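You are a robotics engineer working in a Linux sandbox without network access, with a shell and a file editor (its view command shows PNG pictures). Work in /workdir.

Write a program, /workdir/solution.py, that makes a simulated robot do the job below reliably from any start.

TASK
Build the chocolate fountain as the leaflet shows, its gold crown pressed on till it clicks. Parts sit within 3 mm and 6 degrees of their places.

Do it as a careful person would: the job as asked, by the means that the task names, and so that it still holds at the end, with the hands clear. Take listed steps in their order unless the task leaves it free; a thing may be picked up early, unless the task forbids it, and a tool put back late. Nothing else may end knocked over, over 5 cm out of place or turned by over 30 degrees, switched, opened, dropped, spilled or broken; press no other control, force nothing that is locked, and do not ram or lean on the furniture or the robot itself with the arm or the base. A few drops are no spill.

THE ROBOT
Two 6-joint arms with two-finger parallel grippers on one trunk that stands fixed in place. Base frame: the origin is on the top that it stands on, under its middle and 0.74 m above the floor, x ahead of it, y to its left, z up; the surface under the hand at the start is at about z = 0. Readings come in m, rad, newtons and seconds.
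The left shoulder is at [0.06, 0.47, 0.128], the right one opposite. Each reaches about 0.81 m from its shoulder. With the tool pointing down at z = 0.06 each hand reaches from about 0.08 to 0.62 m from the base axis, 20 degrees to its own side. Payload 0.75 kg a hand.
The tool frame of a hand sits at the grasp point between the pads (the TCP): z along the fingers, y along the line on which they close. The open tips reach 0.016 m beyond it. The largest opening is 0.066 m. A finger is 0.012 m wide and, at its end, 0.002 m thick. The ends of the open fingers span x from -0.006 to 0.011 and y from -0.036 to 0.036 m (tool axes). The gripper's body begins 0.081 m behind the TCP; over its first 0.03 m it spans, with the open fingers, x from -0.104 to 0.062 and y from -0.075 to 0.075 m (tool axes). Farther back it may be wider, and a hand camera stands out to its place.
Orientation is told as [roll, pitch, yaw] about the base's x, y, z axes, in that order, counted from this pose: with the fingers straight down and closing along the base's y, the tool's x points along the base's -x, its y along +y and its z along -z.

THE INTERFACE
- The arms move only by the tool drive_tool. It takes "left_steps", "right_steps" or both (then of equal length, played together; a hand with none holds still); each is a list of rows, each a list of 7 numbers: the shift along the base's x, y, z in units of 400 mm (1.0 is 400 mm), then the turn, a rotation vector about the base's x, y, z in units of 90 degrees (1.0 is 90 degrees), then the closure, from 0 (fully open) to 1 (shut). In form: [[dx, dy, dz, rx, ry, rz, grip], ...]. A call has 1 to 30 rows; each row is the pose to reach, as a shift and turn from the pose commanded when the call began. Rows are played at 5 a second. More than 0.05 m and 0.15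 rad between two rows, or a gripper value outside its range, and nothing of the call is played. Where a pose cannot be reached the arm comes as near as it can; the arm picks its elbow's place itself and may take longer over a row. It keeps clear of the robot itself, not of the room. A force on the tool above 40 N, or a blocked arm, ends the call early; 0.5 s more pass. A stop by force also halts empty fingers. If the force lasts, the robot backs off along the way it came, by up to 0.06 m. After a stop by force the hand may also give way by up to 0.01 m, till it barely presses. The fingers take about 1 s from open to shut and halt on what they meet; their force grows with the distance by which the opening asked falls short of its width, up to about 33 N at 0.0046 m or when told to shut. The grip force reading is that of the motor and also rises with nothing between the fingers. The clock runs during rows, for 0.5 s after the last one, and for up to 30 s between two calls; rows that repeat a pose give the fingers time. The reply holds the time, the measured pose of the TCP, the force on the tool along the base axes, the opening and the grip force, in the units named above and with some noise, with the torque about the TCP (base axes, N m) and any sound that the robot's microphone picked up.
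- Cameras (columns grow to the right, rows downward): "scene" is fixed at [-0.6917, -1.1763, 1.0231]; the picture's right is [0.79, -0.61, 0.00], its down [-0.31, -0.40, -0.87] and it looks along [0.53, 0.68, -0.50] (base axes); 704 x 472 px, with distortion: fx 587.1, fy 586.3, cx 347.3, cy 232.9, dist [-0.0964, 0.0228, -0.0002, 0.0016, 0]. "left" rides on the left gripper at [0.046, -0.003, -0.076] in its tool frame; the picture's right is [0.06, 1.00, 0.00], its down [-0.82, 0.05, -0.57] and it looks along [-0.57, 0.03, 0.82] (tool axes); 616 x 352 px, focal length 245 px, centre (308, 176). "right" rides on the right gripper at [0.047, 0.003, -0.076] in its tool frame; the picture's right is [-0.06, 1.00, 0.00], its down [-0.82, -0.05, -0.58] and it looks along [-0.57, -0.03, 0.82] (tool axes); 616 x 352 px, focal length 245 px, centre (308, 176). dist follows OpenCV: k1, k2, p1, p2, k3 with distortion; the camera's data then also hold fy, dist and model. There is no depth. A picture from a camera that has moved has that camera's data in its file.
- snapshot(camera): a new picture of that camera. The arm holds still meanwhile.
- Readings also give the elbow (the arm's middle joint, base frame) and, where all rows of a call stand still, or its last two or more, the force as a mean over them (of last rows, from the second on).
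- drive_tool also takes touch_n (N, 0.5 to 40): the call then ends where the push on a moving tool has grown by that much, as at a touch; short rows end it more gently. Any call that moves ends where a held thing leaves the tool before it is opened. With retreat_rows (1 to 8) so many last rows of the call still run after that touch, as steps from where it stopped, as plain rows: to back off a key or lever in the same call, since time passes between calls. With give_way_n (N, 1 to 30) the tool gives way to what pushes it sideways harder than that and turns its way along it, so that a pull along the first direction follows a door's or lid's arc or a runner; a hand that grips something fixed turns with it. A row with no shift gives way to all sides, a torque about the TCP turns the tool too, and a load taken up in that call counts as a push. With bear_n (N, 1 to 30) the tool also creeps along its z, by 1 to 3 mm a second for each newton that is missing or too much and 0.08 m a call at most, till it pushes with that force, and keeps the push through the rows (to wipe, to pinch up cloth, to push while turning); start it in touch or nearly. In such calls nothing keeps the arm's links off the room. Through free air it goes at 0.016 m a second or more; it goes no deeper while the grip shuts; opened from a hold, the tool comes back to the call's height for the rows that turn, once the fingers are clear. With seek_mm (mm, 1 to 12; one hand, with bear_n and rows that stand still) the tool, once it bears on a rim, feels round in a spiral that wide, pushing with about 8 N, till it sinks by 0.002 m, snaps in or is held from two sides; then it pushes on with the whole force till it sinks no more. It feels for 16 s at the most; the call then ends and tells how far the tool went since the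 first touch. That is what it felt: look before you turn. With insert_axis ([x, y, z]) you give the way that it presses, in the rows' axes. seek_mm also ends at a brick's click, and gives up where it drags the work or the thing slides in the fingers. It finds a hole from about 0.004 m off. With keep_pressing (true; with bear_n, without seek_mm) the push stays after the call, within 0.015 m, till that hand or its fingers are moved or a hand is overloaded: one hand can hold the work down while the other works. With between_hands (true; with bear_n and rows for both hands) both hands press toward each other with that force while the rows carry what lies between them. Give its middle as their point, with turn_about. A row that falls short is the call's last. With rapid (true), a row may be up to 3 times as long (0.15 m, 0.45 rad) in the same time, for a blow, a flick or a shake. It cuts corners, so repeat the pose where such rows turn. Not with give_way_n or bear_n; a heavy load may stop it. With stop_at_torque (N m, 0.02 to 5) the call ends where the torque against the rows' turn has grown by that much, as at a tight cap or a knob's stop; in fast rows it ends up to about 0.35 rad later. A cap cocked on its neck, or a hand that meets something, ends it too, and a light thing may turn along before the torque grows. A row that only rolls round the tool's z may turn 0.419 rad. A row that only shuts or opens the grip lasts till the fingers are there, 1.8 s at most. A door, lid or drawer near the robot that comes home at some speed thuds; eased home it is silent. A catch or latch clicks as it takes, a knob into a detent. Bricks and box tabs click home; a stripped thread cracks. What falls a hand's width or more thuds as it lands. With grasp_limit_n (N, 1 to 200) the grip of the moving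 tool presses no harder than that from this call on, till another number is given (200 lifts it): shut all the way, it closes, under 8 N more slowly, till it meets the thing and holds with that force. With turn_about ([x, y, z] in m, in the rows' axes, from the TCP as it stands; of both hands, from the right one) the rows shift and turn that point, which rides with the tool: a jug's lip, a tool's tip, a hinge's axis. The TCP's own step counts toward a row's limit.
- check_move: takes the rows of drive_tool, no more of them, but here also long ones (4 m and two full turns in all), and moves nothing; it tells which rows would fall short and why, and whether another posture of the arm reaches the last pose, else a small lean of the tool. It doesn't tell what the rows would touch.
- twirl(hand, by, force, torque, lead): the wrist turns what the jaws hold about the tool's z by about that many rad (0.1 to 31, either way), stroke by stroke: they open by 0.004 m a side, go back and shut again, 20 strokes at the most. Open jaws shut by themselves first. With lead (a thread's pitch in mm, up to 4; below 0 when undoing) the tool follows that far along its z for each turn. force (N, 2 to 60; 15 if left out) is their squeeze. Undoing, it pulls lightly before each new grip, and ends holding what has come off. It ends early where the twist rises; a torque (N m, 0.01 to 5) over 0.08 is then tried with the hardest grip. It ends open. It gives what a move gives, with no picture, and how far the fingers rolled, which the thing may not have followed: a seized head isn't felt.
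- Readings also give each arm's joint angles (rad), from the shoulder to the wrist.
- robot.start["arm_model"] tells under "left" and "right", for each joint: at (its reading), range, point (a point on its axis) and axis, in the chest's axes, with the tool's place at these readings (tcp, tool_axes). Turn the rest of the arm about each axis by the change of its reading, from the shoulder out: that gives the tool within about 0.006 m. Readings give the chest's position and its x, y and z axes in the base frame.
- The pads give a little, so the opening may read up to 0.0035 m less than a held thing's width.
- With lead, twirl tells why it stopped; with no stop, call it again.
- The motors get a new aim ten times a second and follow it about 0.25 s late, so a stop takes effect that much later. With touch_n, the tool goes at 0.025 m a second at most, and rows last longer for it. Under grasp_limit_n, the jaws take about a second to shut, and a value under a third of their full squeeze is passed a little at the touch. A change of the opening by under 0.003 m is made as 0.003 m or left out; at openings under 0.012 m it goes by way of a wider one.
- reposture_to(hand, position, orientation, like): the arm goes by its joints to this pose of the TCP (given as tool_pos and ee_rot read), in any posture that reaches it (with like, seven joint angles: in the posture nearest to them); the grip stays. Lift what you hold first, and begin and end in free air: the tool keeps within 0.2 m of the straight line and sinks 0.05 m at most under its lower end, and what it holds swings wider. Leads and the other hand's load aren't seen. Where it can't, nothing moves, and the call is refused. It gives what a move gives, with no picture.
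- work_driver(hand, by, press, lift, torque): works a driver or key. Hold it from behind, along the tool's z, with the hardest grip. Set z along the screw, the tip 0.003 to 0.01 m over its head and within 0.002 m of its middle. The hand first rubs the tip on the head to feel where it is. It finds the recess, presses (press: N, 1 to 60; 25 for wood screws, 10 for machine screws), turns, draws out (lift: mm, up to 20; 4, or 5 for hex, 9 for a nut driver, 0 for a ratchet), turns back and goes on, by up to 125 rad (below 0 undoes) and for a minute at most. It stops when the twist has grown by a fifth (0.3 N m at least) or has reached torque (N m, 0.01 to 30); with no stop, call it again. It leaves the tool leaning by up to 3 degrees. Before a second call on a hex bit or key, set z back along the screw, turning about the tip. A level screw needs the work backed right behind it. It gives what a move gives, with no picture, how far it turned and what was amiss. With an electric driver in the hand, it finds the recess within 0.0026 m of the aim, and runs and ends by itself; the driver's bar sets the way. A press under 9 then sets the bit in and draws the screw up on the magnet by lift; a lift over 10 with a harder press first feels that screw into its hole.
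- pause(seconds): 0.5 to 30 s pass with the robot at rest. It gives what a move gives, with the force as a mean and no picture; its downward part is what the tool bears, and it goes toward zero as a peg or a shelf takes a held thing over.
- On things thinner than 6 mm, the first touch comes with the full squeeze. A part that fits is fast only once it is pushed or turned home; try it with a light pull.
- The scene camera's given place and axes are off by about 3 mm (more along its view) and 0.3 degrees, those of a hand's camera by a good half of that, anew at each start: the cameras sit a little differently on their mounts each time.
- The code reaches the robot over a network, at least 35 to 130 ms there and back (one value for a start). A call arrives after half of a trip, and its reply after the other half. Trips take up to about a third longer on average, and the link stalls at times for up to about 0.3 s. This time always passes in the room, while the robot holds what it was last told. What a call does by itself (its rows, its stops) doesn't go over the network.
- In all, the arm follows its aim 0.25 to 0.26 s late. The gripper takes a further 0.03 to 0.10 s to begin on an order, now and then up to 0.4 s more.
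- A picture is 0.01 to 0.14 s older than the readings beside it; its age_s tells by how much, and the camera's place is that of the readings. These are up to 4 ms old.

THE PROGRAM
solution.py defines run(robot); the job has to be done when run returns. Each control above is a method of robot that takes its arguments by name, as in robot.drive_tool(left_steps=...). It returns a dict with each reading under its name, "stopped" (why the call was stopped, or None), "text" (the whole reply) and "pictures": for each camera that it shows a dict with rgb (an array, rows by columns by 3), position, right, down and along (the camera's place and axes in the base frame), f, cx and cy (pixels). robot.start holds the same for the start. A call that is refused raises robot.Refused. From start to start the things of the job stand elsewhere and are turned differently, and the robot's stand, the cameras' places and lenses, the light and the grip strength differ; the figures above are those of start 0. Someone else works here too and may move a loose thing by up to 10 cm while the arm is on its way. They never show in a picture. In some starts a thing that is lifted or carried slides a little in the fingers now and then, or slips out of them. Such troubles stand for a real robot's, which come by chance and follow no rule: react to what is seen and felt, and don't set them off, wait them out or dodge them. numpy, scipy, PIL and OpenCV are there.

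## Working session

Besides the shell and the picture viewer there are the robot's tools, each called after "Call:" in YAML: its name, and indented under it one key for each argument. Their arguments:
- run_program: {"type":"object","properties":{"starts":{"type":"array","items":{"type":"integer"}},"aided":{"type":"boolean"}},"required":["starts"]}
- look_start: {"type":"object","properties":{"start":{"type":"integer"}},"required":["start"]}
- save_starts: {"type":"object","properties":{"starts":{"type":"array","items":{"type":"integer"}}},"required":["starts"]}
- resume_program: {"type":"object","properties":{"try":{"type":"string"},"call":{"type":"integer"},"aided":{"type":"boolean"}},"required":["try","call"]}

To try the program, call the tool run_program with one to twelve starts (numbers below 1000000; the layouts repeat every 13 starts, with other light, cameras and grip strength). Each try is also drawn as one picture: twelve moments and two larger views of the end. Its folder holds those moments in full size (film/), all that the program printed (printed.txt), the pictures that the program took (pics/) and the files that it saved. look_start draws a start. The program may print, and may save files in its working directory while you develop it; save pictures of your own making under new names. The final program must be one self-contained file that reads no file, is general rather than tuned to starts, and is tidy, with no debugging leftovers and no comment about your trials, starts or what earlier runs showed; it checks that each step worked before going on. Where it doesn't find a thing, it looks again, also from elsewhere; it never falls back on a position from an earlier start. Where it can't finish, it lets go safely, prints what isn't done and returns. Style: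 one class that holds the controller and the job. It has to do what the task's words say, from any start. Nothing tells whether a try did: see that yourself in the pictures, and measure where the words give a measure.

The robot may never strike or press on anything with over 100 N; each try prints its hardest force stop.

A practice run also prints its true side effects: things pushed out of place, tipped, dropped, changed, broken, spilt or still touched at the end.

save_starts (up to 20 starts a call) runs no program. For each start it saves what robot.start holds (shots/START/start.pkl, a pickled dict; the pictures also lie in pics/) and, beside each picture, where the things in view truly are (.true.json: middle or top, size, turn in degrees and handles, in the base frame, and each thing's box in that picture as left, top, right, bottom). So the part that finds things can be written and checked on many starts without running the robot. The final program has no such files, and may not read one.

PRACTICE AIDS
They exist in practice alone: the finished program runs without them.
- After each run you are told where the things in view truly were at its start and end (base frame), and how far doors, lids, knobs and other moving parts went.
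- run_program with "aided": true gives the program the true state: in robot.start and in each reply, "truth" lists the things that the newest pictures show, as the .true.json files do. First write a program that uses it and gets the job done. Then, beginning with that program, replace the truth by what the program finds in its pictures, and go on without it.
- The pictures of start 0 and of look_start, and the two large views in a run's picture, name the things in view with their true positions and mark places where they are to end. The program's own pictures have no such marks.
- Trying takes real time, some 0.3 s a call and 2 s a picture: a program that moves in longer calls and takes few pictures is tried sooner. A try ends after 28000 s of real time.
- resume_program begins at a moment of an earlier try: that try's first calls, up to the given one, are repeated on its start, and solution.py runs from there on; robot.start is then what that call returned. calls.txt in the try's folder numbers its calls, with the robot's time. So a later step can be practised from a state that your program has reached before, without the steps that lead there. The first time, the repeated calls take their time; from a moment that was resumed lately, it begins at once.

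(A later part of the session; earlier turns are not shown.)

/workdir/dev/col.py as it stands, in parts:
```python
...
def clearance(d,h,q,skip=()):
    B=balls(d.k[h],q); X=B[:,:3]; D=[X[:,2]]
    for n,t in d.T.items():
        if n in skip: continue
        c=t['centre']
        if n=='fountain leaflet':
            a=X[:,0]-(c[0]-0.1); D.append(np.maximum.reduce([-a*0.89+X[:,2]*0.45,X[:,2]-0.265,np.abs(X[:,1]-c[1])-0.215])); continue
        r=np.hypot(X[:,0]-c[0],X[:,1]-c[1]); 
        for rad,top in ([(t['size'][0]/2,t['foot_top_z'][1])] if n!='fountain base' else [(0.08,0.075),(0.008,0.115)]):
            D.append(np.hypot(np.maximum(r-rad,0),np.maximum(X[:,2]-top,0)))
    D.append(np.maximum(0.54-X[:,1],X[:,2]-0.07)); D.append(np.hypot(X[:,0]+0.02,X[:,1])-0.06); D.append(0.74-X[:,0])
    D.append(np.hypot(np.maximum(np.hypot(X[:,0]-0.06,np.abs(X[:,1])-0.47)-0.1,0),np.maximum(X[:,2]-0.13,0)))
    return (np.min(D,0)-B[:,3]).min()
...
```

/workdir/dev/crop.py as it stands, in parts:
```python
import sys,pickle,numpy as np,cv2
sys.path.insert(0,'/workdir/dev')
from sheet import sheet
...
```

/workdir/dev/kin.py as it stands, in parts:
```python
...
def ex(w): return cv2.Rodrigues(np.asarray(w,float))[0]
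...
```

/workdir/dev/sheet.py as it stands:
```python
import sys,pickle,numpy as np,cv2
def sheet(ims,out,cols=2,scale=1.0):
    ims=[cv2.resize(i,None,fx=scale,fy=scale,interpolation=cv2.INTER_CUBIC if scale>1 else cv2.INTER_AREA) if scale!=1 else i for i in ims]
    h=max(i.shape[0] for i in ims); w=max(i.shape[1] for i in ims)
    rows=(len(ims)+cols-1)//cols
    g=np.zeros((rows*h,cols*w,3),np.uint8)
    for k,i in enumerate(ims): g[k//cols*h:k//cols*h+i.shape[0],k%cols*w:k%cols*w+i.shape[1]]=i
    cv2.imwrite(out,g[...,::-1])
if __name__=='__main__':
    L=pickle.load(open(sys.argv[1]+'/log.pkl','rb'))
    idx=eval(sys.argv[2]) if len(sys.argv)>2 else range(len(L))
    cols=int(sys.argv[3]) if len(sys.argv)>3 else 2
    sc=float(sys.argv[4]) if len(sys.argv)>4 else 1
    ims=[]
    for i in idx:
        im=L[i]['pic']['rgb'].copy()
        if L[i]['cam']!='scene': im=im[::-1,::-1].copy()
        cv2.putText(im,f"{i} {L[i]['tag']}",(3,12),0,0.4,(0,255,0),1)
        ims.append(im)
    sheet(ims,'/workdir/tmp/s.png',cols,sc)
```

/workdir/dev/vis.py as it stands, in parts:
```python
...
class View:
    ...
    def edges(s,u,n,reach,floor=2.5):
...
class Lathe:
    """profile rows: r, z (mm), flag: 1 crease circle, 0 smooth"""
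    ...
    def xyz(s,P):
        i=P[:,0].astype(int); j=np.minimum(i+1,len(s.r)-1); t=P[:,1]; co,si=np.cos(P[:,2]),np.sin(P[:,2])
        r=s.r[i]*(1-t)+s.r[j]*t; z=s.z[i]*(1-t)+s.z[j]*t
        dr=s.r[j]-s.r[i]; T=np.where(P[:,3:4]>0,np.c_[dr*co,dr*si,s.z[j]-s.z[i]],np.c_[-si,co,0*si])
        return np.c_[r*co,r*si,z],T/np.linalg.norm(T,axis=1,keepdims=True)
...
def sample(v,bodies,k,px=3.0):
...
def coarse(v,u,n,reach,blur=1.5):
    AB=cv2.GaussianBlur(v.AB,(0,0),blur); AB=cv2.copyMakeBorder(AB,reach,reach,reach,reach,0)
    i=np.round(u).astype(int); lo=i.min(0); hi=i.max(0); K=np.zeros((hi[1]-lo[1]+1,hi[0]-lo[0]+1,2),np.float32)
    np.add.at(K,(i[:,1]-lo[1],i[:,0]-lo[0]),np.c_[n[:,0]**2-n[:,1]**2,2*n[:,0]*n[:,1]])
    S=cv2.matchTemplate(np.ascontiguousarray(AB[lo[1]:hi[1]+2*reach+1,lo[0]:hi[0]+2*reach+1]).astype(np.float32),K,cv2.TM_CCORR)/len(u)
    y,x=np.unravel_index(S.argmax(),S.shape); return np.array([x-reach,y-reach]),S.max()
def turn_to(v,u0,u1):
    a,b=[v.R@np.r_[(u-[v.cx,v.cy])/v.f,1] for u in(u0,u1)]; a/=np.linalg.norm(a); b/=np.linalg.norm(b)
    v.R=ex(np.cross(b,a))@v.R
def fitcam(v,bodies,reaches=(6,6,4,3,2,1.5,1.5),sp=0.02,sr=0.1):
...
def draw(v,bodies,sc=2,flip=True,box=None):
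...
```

View /workdir/tmp/s.png

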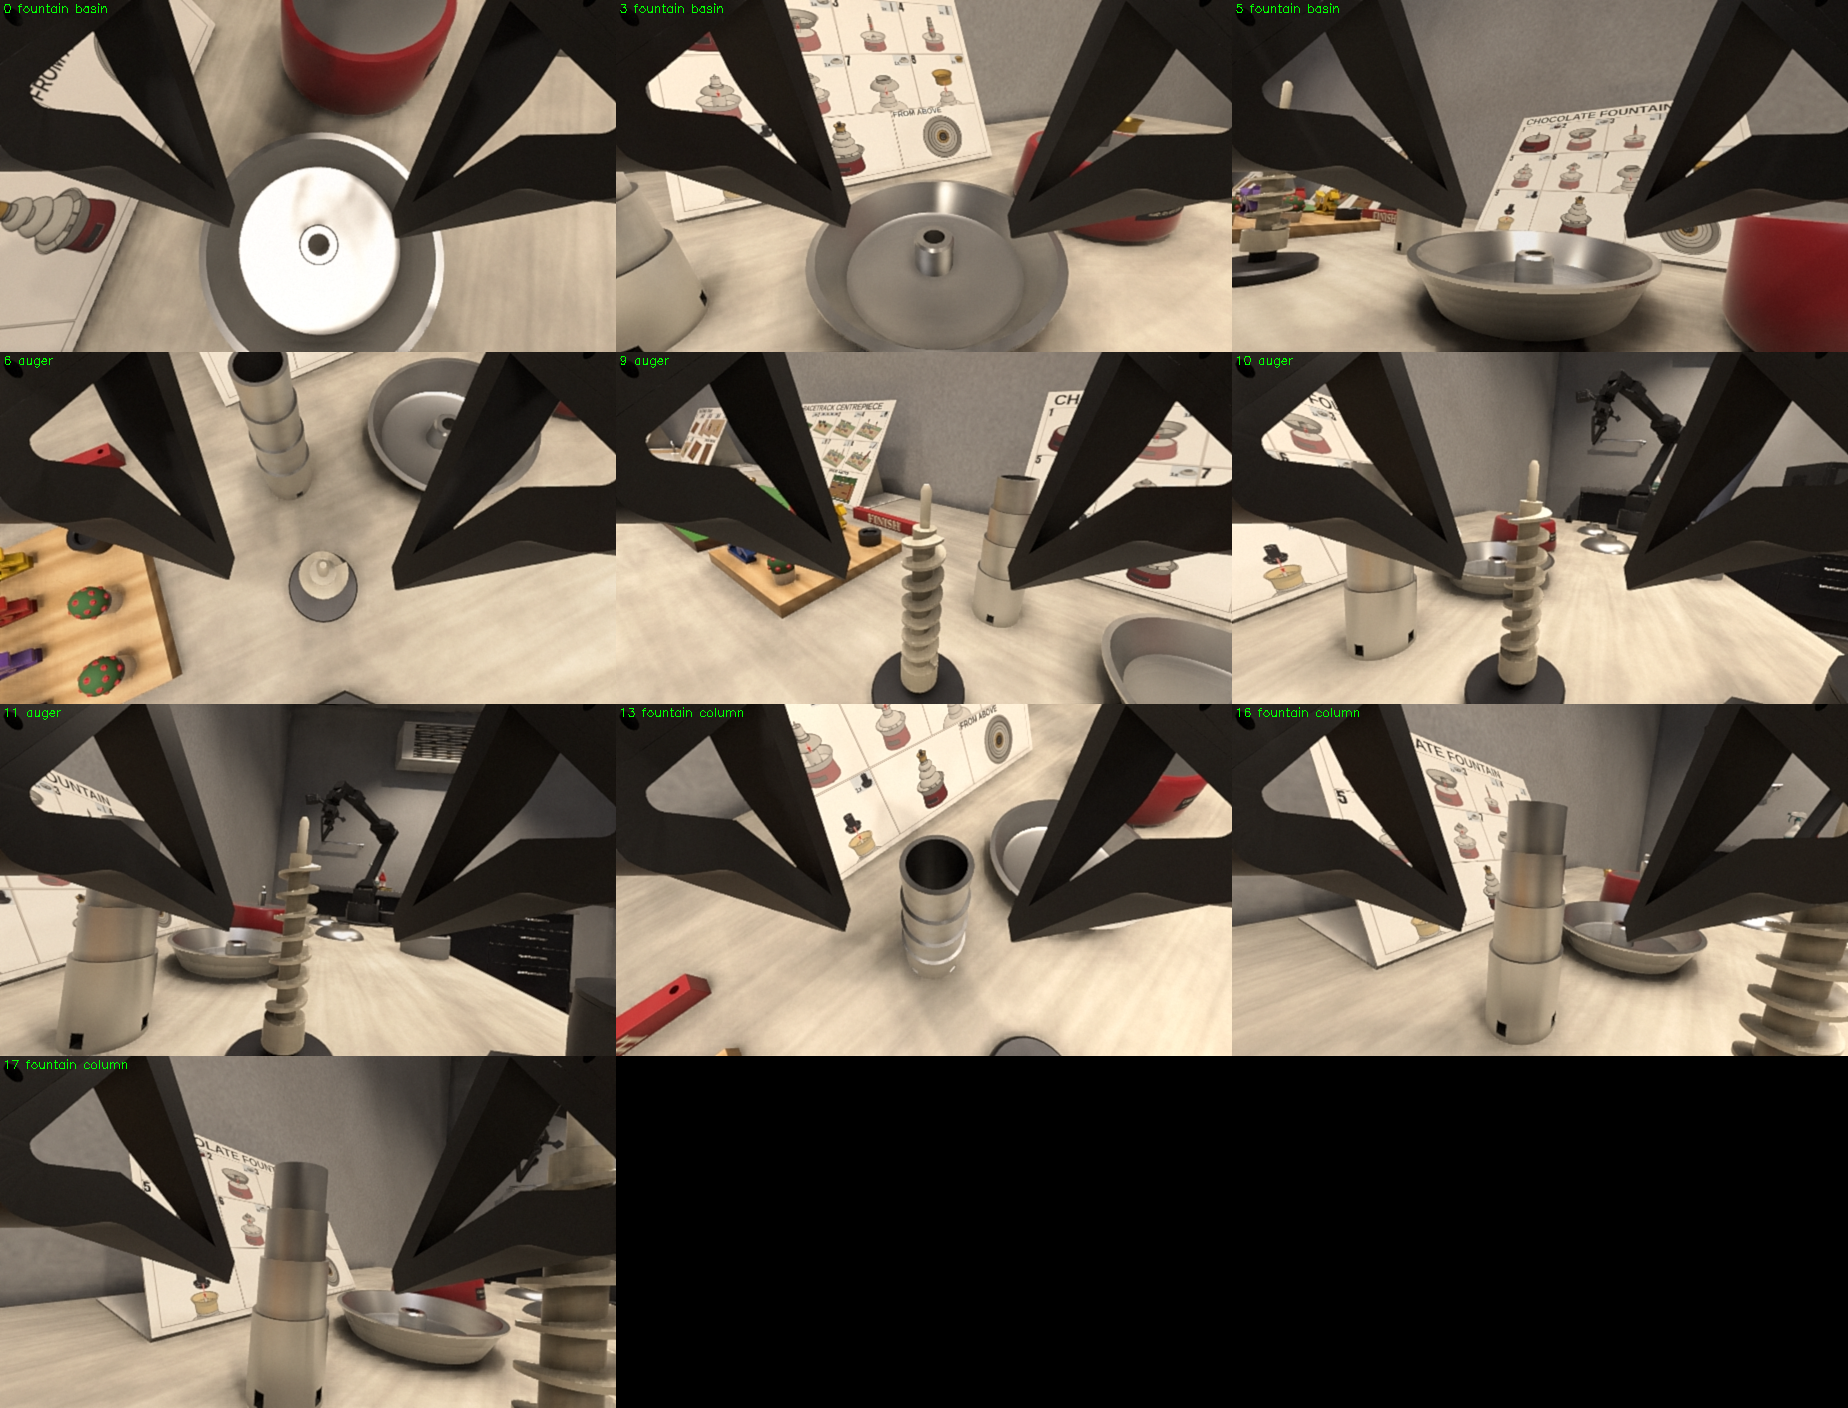

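```bash
cd /workdir; cat > dev/shapes.py <<'E'
import numpy as np, json, os
def tier(a):
    R,H,ro,ri,zc=a['R'],a['H'],a['ro'],a['ri'],a['zc']
    dome=[(R+(ro-R)*t,a['z0']+(zc-a['z0'])*(t+a['b']*t*(1-t)+a['b2']*t*(1-t)*(1-2*t)),0) for t in (0.08,0.18,0.3,0.45,0.6,0.8)]
    return [(R-2,0,-1),(R,0,1),(R,a['z0'],0)]+dome+[(ro,zc,1),(ro,H,1),(ri,H,1),(ri,a['zi'],1),(ro,a['zi']-0.1,-1),(R*0.75,zc*0.55,-1),(R-2,0,-1)]
F={
'fountain base':lambda a:[(0,a['z0'],-1),(a['r0'],a['z0'],1),(a['r1'],a['z1'],0),(a['r2'],a['z2'],0),(a['r3'],a['z3'],0),(a['rp'],a['zp'],1),(a['rs'],a['zp'],1),(a['rs'],a['zs'],0),(a['rs']-1.5,a['zs']+1.5,-1),(4.5,a['zs']+1.5,-1),(4.5,115,-1),(0,115,-1),(0,a['z0'],-1)],
'fountain basin':lambda a:[(a['rh'],0,-1),(a['rb'],0,1),(a['rw'],a['zw'],0),(91,a['zl'],0),(91,35,1),(a['rr'],35,1),(a['rf'],a['zf'],1),(a['rs'],a['zf'],1),(a['rs'],a['zs']-a['ch'],0),(a['rs']-a['ch'],a['zs'],1),(a['rh'],a['zs'],1),(a['rh'],0,-1)],
'fountain column':lambda a:[(a['ri'],0,-1),(a['r0'],0,1),(a['r0'],a['z1'],1),(a['r1'],a['z1'],1),(a['r1'],a['z2'],1),(a['r2'],a['z2'],1),(a['r2'],a['z3'],1),(a['r3'],a['z3'],1),(a['r3'],155,1),(a['ri'],155,1),(a['ri'],0,-1)],
'large fountain tier':tier,'medium fountain tier':tier,'small fountain tier':tier,
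'fountain crown':lambda a:[(a['rb']-2,0,-1),(a['rb'],0,1),(a['rb2'],a['z1'],0),(29,26,1),(a['rt'],26,1),(a['rl'],a['zl'],1),(a['rh'],a['zl'],1),(a['rh'],a['zl']-3,-1),(a['rb']-2,a['zl']-3,-1),(a['rb']-2,0,-1)],
'auger guide':lambda a:[(a['rh'],0,-1),(a['rb'],0,1),(a['rb'],a['z1'],-1),(a['R'],a['z1'],1),(a['R'],a['z2'],1),(a['rk'],a['z2'],0),(a['rk'],34,1),(a['rh'],34,1),(a['rh'],0,-1)],
'auger':lambda a:[(0,0,-1),(a['rb'],0,1),(a['rb'],a['z1'],0),(a['rc'],a['z1']+0.1,-1),(a['rc'],a['z2'],1),(a['rp'],a['z2'],0),(a['rp'],a['z3'],0),(a['rt'],145,0),(0,145,-1),(0,0,-1)],
'auger holder':lambda a:[(0,0,-1),(36,0,1),(36,a['z1'],0),(a['r1'],a['z2'],1),(a['rs'],a['z2'],-1),(a['rs'],20,-1),(0,20,-1),(0,0,-1)],
}
A={
'fountain base':dict(z0=4,r0=79,r1=79.5,z1=10,r2=72.5,z2=64,r3=68,z3=70,rp=62,zp=72,rs=7.2,zs=101),
'fountain basin':dict(rh=7.8,rb=70,rw=88,zw=32,zl=33,rr=86,rf=67,zf=3,rs=14.5,zs=28,ch=1.2),
'fountain column':dict(ri=15.5,r0=26.5,z1=58,r1=24,z2=93,r2=21.5,z3=125,r3=19),
'large fountain tier':dict(R=68,H=34,ro=27.8,ri=24.8,zc=23,z0=1,b=0.7,b2=0,zi=22),
'medium fountain tier':dict(R=55,H=31,ro=25.3,ri=22.3,zc=20,z0=1,b=0.7,b2=0,zi=19),
'small fountain tier':dict(R=43,H=28,ro=22.8,ri=19.8,zc=17,z0=1,b=0.7,b2=0,zi=16),
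'fountain crown':dict(rb=23.5,rb2=23.5,z1=16,rt=26.5,rl=21,zl=15,rh=15.5),
'auger guide':dict(rh=3.7,rb=14.8,z1=7,R=18.5,z2=11,rk=9),
'auger':dict(rb=12,z1=18,rc=7,z2=124,rp=3,z3=141,rt=1.5),
'auger holder':dict(z1=6,r1=34.5,z2=8,rs=8),
}
FIX={'large fountain tier':('R','H'),'medium fountain tier':('R','H'),'small fountain tier':('R','H'),'fountain column':('r0',),'auger guide':('R',)}
if os.path.exists('/workdir/dev/shapes.json'):
    for n,a in json.load(open('/workdir/dev/shapes.json')).items(): A[n].update({k:v for k,v in a.items() if k in A[n]})
E
cat > dev/ba.py <<'E'
import sys,json; sys.path.insert(0,'/workdir/dev')
from vis import *
from shapes import *
from sheet import sheet
def load(run):
    L=pickle.load(open(f'/workdir/runs/{run}/log.pkl','rb')); M={}
    for h in('left','right'):
        X=[l['pic']['rgb'].max(2) for l in L if l['cam']==h]
        if X: M[h]=cv2.dilate((np.percentile(np.array(X),90,axis=0)<100).astype(np.uint8),np.ones((7,7)))>0
    T={}
    for l in L[::-1]:
        for t in l.get('truth') or []: T[t['name']]=t
    return L,M,T
def place(T,n): return np.array([*T[n]['centre'][:2],T[n]['foot_top_z'][0]])
def shapeba(views,names,iters=(4,3,3,2,2,1.5,1.5,1.5),free=None,sig=1.5):
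    keys=[(n,k) for n in (free or names) for k in A[n] if k not in FIX.get(n,())]; a0=np.array([A[n][k] for n,k in keys],float); K=len(keys)
    pri=np.array([1/(0.15 if k in('b','b2') else sig)**2 for n,k in keys])
    for reach in iters:
        Ms={n:Lathe(F[n](A[n])) for n in names}; Md=[Lathe(F[n]({**A[n],k:A[n][k]+0.01})) for n,k in keys]
        H=np.diag(pri); g=pri*(a0-[A[n][k] for n,k in keys]); sc=[]
        for v,pos in views:
            B=[(Ms[n],pos[n],np.eye(3)) for n in pos]; sc.append(fitcam(v,B,(reach,),sp=0.01,sr=0.05)); Js=[];es=[];ws=[]
            for b,n0 in enumerate(pos):
                P,W,u,n=sample(v,B,b)
                if not len(u): continue
                e,w=v.edges(u,n,reach); Y=(W-v.c)@v.R; G=(np.c_[n,-(n*Y[:,:2]).sum(1)/Y[:,2]]*v.f/Y[:,2:])@v.R.T
                J=np.zeros((len(u),6+K)); J[:,:3]=-G; J[:,3:6]=np.cross(G,W-v.c)
                for i,(nn,k) in enumerate(keys):
                    if nn==n0: J[:,6+i]=(G*(Md[i].xyz(P)[0]+pos[n0]-W)).sum(1)/0.01
                Js.append(J);es.append(e);ws.append(w/(1+(e/(0.3*reach))**2))
            J=np.vstack(Js);e=np.concatenate(es);w=np.concatenate(ws); h=J.T@(J*w[:,None]); gg=J.T@(w*e); h[:6,:6]+=np.diag([1/0.01**2]*3+[1/0.05**2]*3)
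            S=np.linalg.solve(h[:6,:6],np.c_[h[:6,6:],gg[:6]]); H+=h[6:,6:]-h[6:,:6]@S[:,:-1]; g+=gg[6:]-h[6:,:6]@S[:,-1]
        x=np.linalg.solve(H,g)
        for (n,k),dx in zip(keys,x): A[n][k]=float(A[n][k]+dx)
    print(np.round(sc,2)); 
    for n in names: print(n,{k:round(v,2) for k,v in A[n].items()})
    json.dump(A,open('/workdir/dev/shapes.json','w'))
def init(l,M,pos,reach=40):
    v=View(l['pic'],M[l['cam']]); B=[(Lathe(F[n](A[n])),pos[n],np.eye(3)) for n in pos]; best=None; c0,R0_=v.c.copy(),v.R.copy(); ctr=list(pos.values())[0]+[0,0,0.02]
    for s in(0.9,0.95,1,1.05,1.1):
      for roll in (-0.05,0,0.05):
        v.c=ctr+(c0-ctr)*s; v.R=ex(roll*(ctr-c0)/np.linalg.norm(ctr-c0))@R0_
        S=[sample(v,B,k) for k in range(len(B))]; u=np.vstack([x[2] for x in S]); n=np.vstack([x[3] for x in S]); sh,sc=coarse(v,u,n,reach,1.2)
        if best is None or sc>best[0]: best=(sc,v.c,v.R,u.mean(0),sh)
    sc,v.c,v.R,u,sh=best; turn_to(v,u,u+sh); fitcam(v,B,(4,3,3),sp=0.005,sr=0.03); return v
def show(views,out,sc=3,box=160,cols=4):
    sheet([draw(v,[(Lathe(F[n](A[n])),pos[n],np.eye(3)) for n in pos],sc,box=box) for v,pos in views],out,cols)
E
cat > tmp/b1.py <<'E'
import sys; sys.path.insert(0,'dev')
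from ba import *
L,M,T=load('007_start10'); allv=[]
for name in ('large fountain tier','medium fountain tier','small fountain tier','auger guide','fountain crown'):
    views=[(init(l,M,{name:place(T,name)}),{name:place(T,name)}) for l in L if l['tag']==name]
    shapeba(views,[name]); allv+=views[1::2][:3] if name!='fountain crown' else views[0::2]
show([allv[i] for i in (0,1,2,7,8,10,11,12,13,14)],'tmp/s.png',3,130,5)
E
python3 tmp/b1.py
```

```text
[0.76 0.78 0.7  0.79 0.76 0.73]
large fountain tier {'R': 68, 'H': 34, 'ro': 27.69, 'ri': 24.74, 'zc': 22.78, 'z0': 1.3, 'b': 1.33, 'b2': 0.76, 'zi': 20.44}
[0.37 0.68 0.67 0.74 0.54 0.6 ]
medium fountain tier {'R': 55, 'H': 31, 'ro': 25.01, 'ri': 21.98, 'zc': 19.9, 'z0': 0.87, 'b': 1.02, 'b2': -0.1, 'zi': 17.53}
[0.84 0.68 0.71 0.71 0.72 0.79]
small fountain tier {'R': 43, 'H': 28, 'ro': 22.49, 'ri': 19.49, 'zc': 17.35, 'z0': 0.26, 'b': 1.34, 'b2': 0.64, 'zi': 14.54}
[0.77 0.78 0.75 0.67 0.66 0.67]
auger guide {'rh': 3.42, 'rb': 14.07, 'z1': 7.68, 'R': 18.5, 'z2': 10.72, 'rk': 10.0}
[0.81 0.72 0.69 0.68 0.24]
fountain crown {'rb': 23.02, 'rb2': 22.99, 'z1': 16.85, 'rt': 25.91, 'rl': 20.03, 'zl': 15.07, 'rh': 15.93}
```

View /workdir/tmp/s.png

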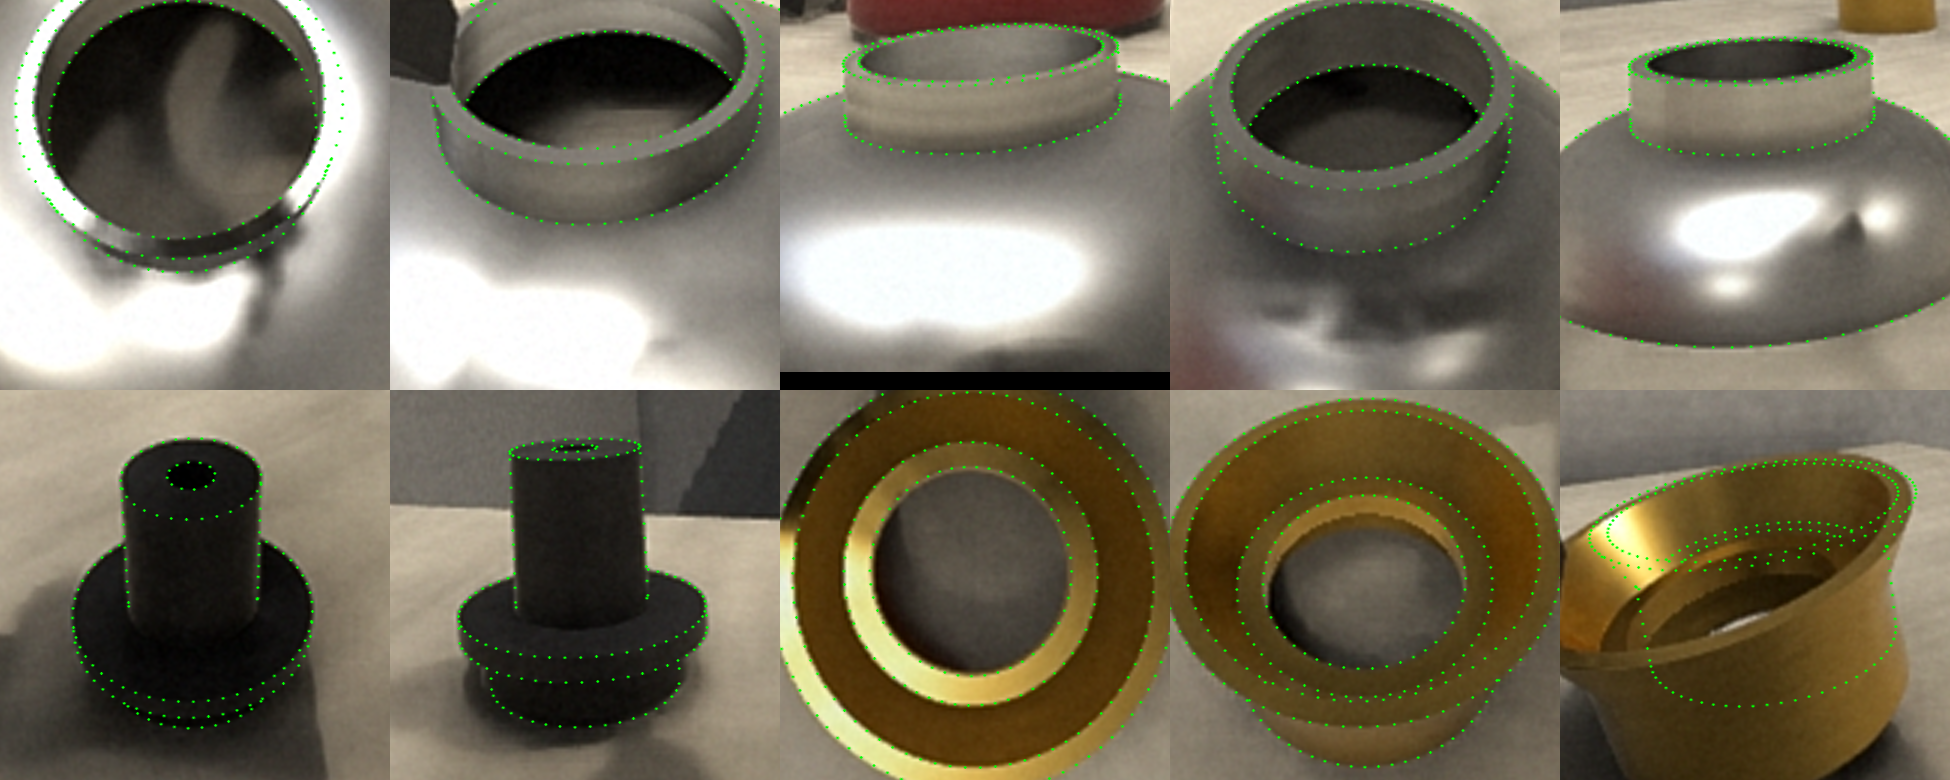

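```bash
cd /workdir; sed -i "s/(29,26,1),(a\['rt'\],26,1),(a\['rl'\],a\['zl'\],1),(a\['rh'\],a\['zl'\],1),(a\['rh'\],a\['zl'\]-3,-1)/(29,26,1),(a['rt'],26,1),(a['rl'],17,0),(a['rl'],a['zl'],1),(a['rh'],a['zl'],1),(a['rh'],a['zl']-3,1)/" dev/shapes.py; cat > tmp/b2.py <<'E'
import sys; sys.path.insert(0,'dev')
from ba import *
L,M,T=load('007_start10'); allv=[]
for names in (['fountain basin'],['fountain column'],['auger','auger holder']):
    pos={n:place(T,n) for n in names}
    views=[(init(l,M,pos,50),pos) for l in L if l['tag']==names[0]]
    shapeba(views,names,sig=3,iters=(6,5,4,3,3,2,2,1.5,1.5,1.5)); allv+=[views[i] for i in (1,3,4,5)]
ims=[draw(v,[(Lathe(F[n](A[n])),pos[n],np.eye(3)) for n in pos],3,box=260) for v,pos in allv]
sheet([ims[1][150:630],ims[3][150:630]],'tmp/s1.png',2)
sheet([i[:,240:540] for i in ims[5:8]+ims[9:12]],'tmp/s.png',6)
E
python3 tmp/b2.py
```

```text
[0.9  0.85 0.35 0.33 0.7  0.64]
fountain basin {'rh': 8.06, 'rb': 68.88, 'rw': 88.45, 'zw': 30.17, 'zl': 32.93, 'rr': 85.41, 'rf': 69.16, 'zf': 5.83, 'rs': 15.46, 'zs': 30.03, 'ch': 1.69}
[0.56 0.76 0.8  0.76 0.76 0.76]
fountain column {'ri': 15.8, 'r0': 26.5, 'z1': 57.72, 'r1': 24.04, 'z2': 92.71, 'r2': 21.57, 'z3': 124.85, 'r3': 19.08}
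[0.43 0.51 0.52 0.56 0.62 0.69]
auger {'rb': 13.82, 'z1': 15.38, 'rc': 6.73, 'z2': 121.49, 'rp': 3.06, 'z3': 141.45, 'rt': 1.99}
auger holder {'z1': 6.01, 'r1': 36.06, 'z2': 6.31, 'rs': 8.0}
```

View /workdir/tmp/s.png

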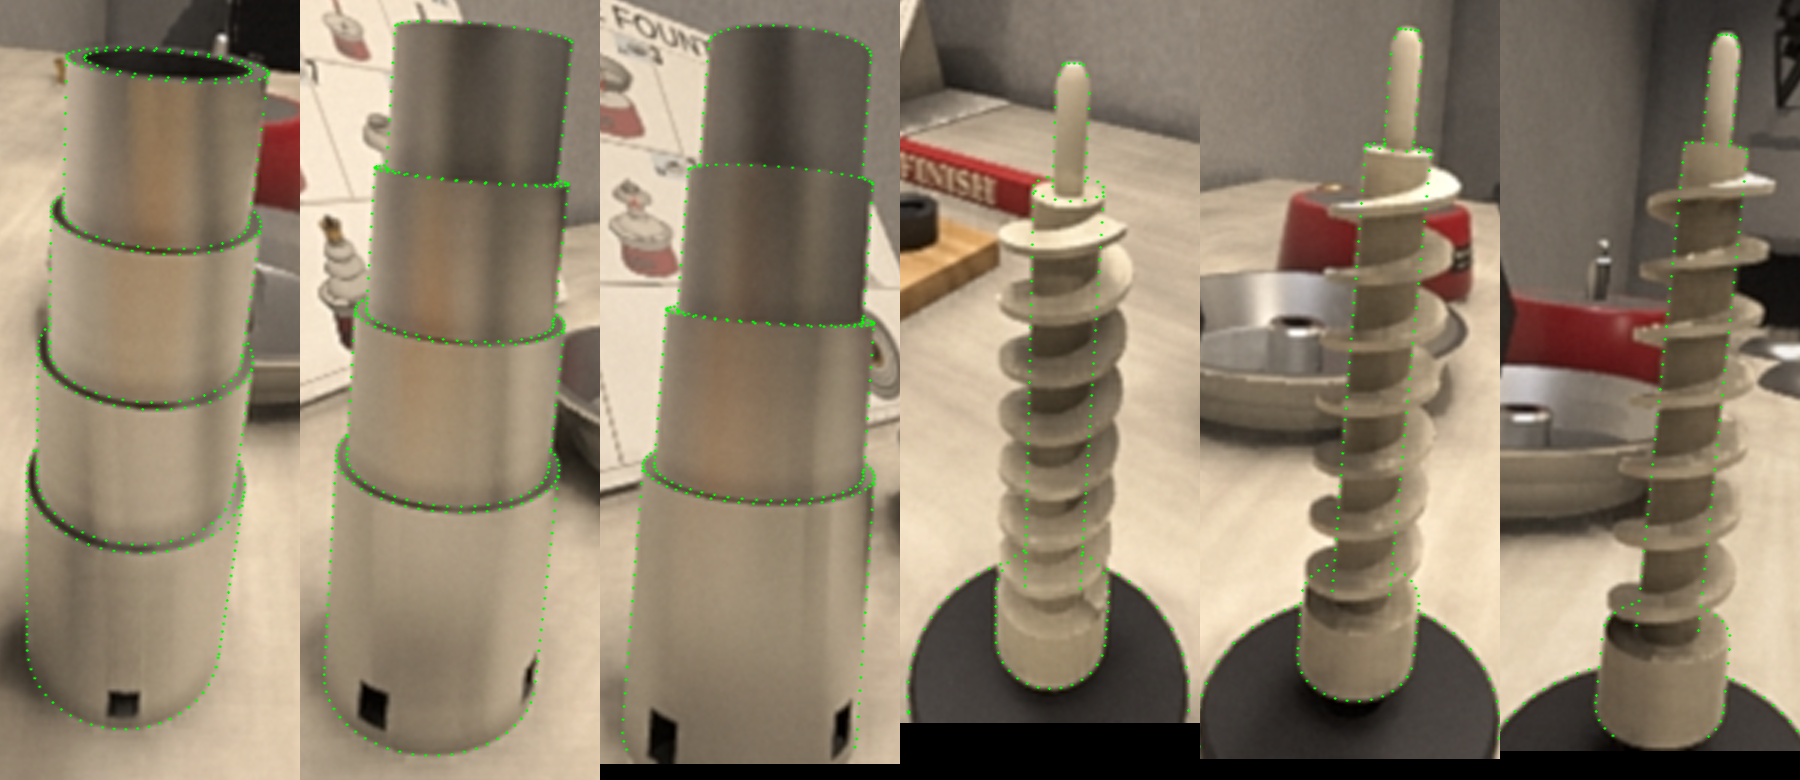

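View /workdir/tmp/s1.png

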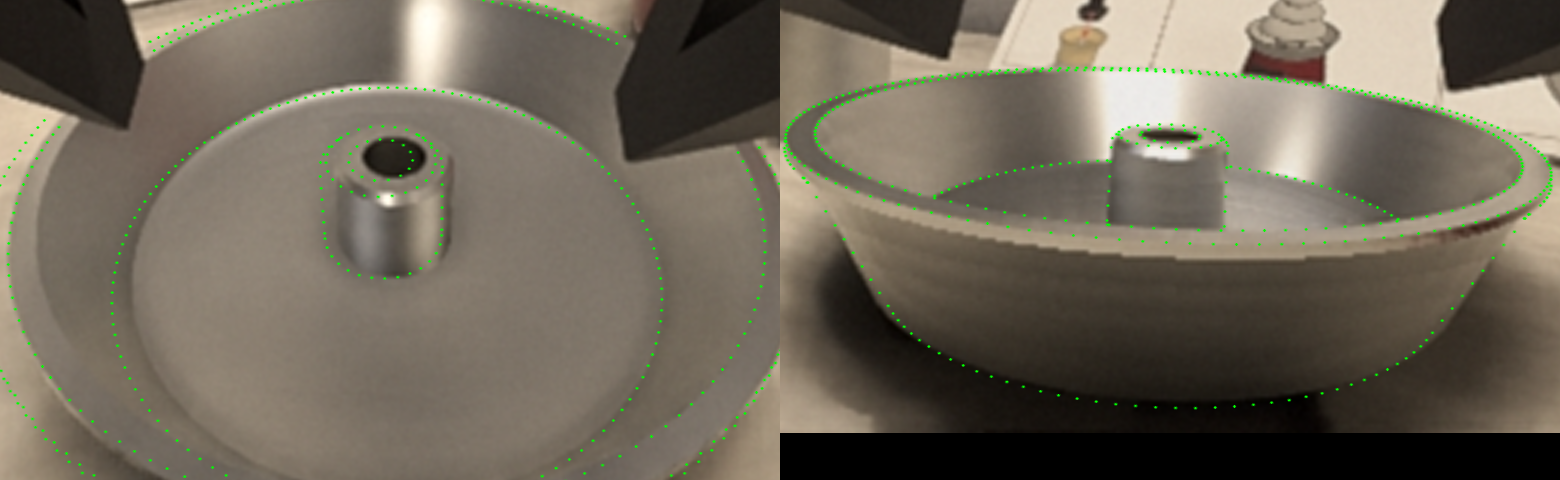

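```bash
cd /workdir; cat >> dev/ba.py <<'E'
def init2(l,M,pos,reach=50,n=40,keep=5):
    v=View(l['pic'],M[l['cam']]); B=[(Lathe(F[n](A[n])),pos[n],np.eye(3)) for n in pos]; c0,R0_=v.c.copy(),v.R.copy(); ctr=list(pos.values())[0]+[0,0,0.02]
    rng=np.random.default_rng(0); C=[]
    for i in range(n):
        Q=ex(rng.normal(0,0.04,3)); v.c=ctr+Q@(c0-ctr)*(1+rng.normal(0,0.05)); v.R=Q@R0_
        S=[sample(v,B,k,5) for k in range(len(B))]; u=np.vstack([x[2] for x in S]); nn=np.vstack([x[3] for x in S]); sh,sc=coarse(v,u,nn,reach,1.2)
        turn_to(v,u.mean(0),u.mean(0)+sh); C.append((sc,v.c,v.R))
    C.sort(key=lambda x:-x[0]); out=[]
    for sc,v.c,v.R in C[:keep]:
        sc=fitcam(v,B,(4,3,2,1.5),sp=0.01,sr=0.05); out.append((sc,v.c,v.R))
    sc,v.c,v.R=max(out,key=lambda x:x[0]); return v
E
cat > tmp/b3.py <<'E'
import sys; sys.path.insert(0,'dev')
from ba import *
L,M,T=load('007_start10'); allv=[]
A['fountain basin'].update(zl=32,zw=31.9,rw=87,zf=4,rf=68,rr=85)
names=['fountain basin']; pos={n:place(T,n) for n in names}
views=[(init2(l,M,pos),pos) for l in L if l['tag']==names[0]]
shapeba(views,names,sig=3,iters=(4,3,3,2,2,1.5,1.5,1.5)); allv+=[views[i] for i in (1,3,4,5)]
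L,M,T=load('006_start7'); names=['fountain base']; pos={n:place(T,n) for n in names}
views=[(init2(l,M,pos,n=12,keep=2),pos) for l in L[::3]]
shapeba(views,names,sig=3,iters=(4,3,3,2,2,1.5,1.5,1.5)); allv+=[views[i] for i in (6,16)]
ims=[draw(v,[(Lathe(F[n](A[n])),pos[n],np.eye(3)) for n in pos],2,box=300) for v,pos in allv]
sheet([i[80:520] for i in ims],'tmp/s.png',3)
E
time python3 tmp/b3.py
```

```text
[0.9  0.86 0.71 0.61 0.7  0.63]
fountain basin {'rh': 8.12, 'rb': 69.1, 'rw': 89.02, 'zw': 31.37, 'zl': 32.95, 'rr': 85.39, 'rf': 69.06, 'zf': 6.15, 'rs': 15.53, 'zs': 30.07, 'ch': 1.73}
[0.85 0.88 0.9  0.9  0.91 0.83 0.77 0.86 0.84 0.83 0.92 0.94 0.89 0.83 0.85 0.83 0.83 0.84 0.94 0.83 0.85 0.84 0.83]
fountain base {'z0': 3.39, 'r0': 79.49, 'r1': 79.14, 'z1': 19.45, 'r2': 73.97, 'z2': 61.61, 'r3': 70.52, 'z3': 68.12, 'rp': 63.53, 'zp': 68.6, 'rs': 8.05, 'zs': 99.65}
real	0m6.960s
user	0m6.914s
sys	0m0.236s
```

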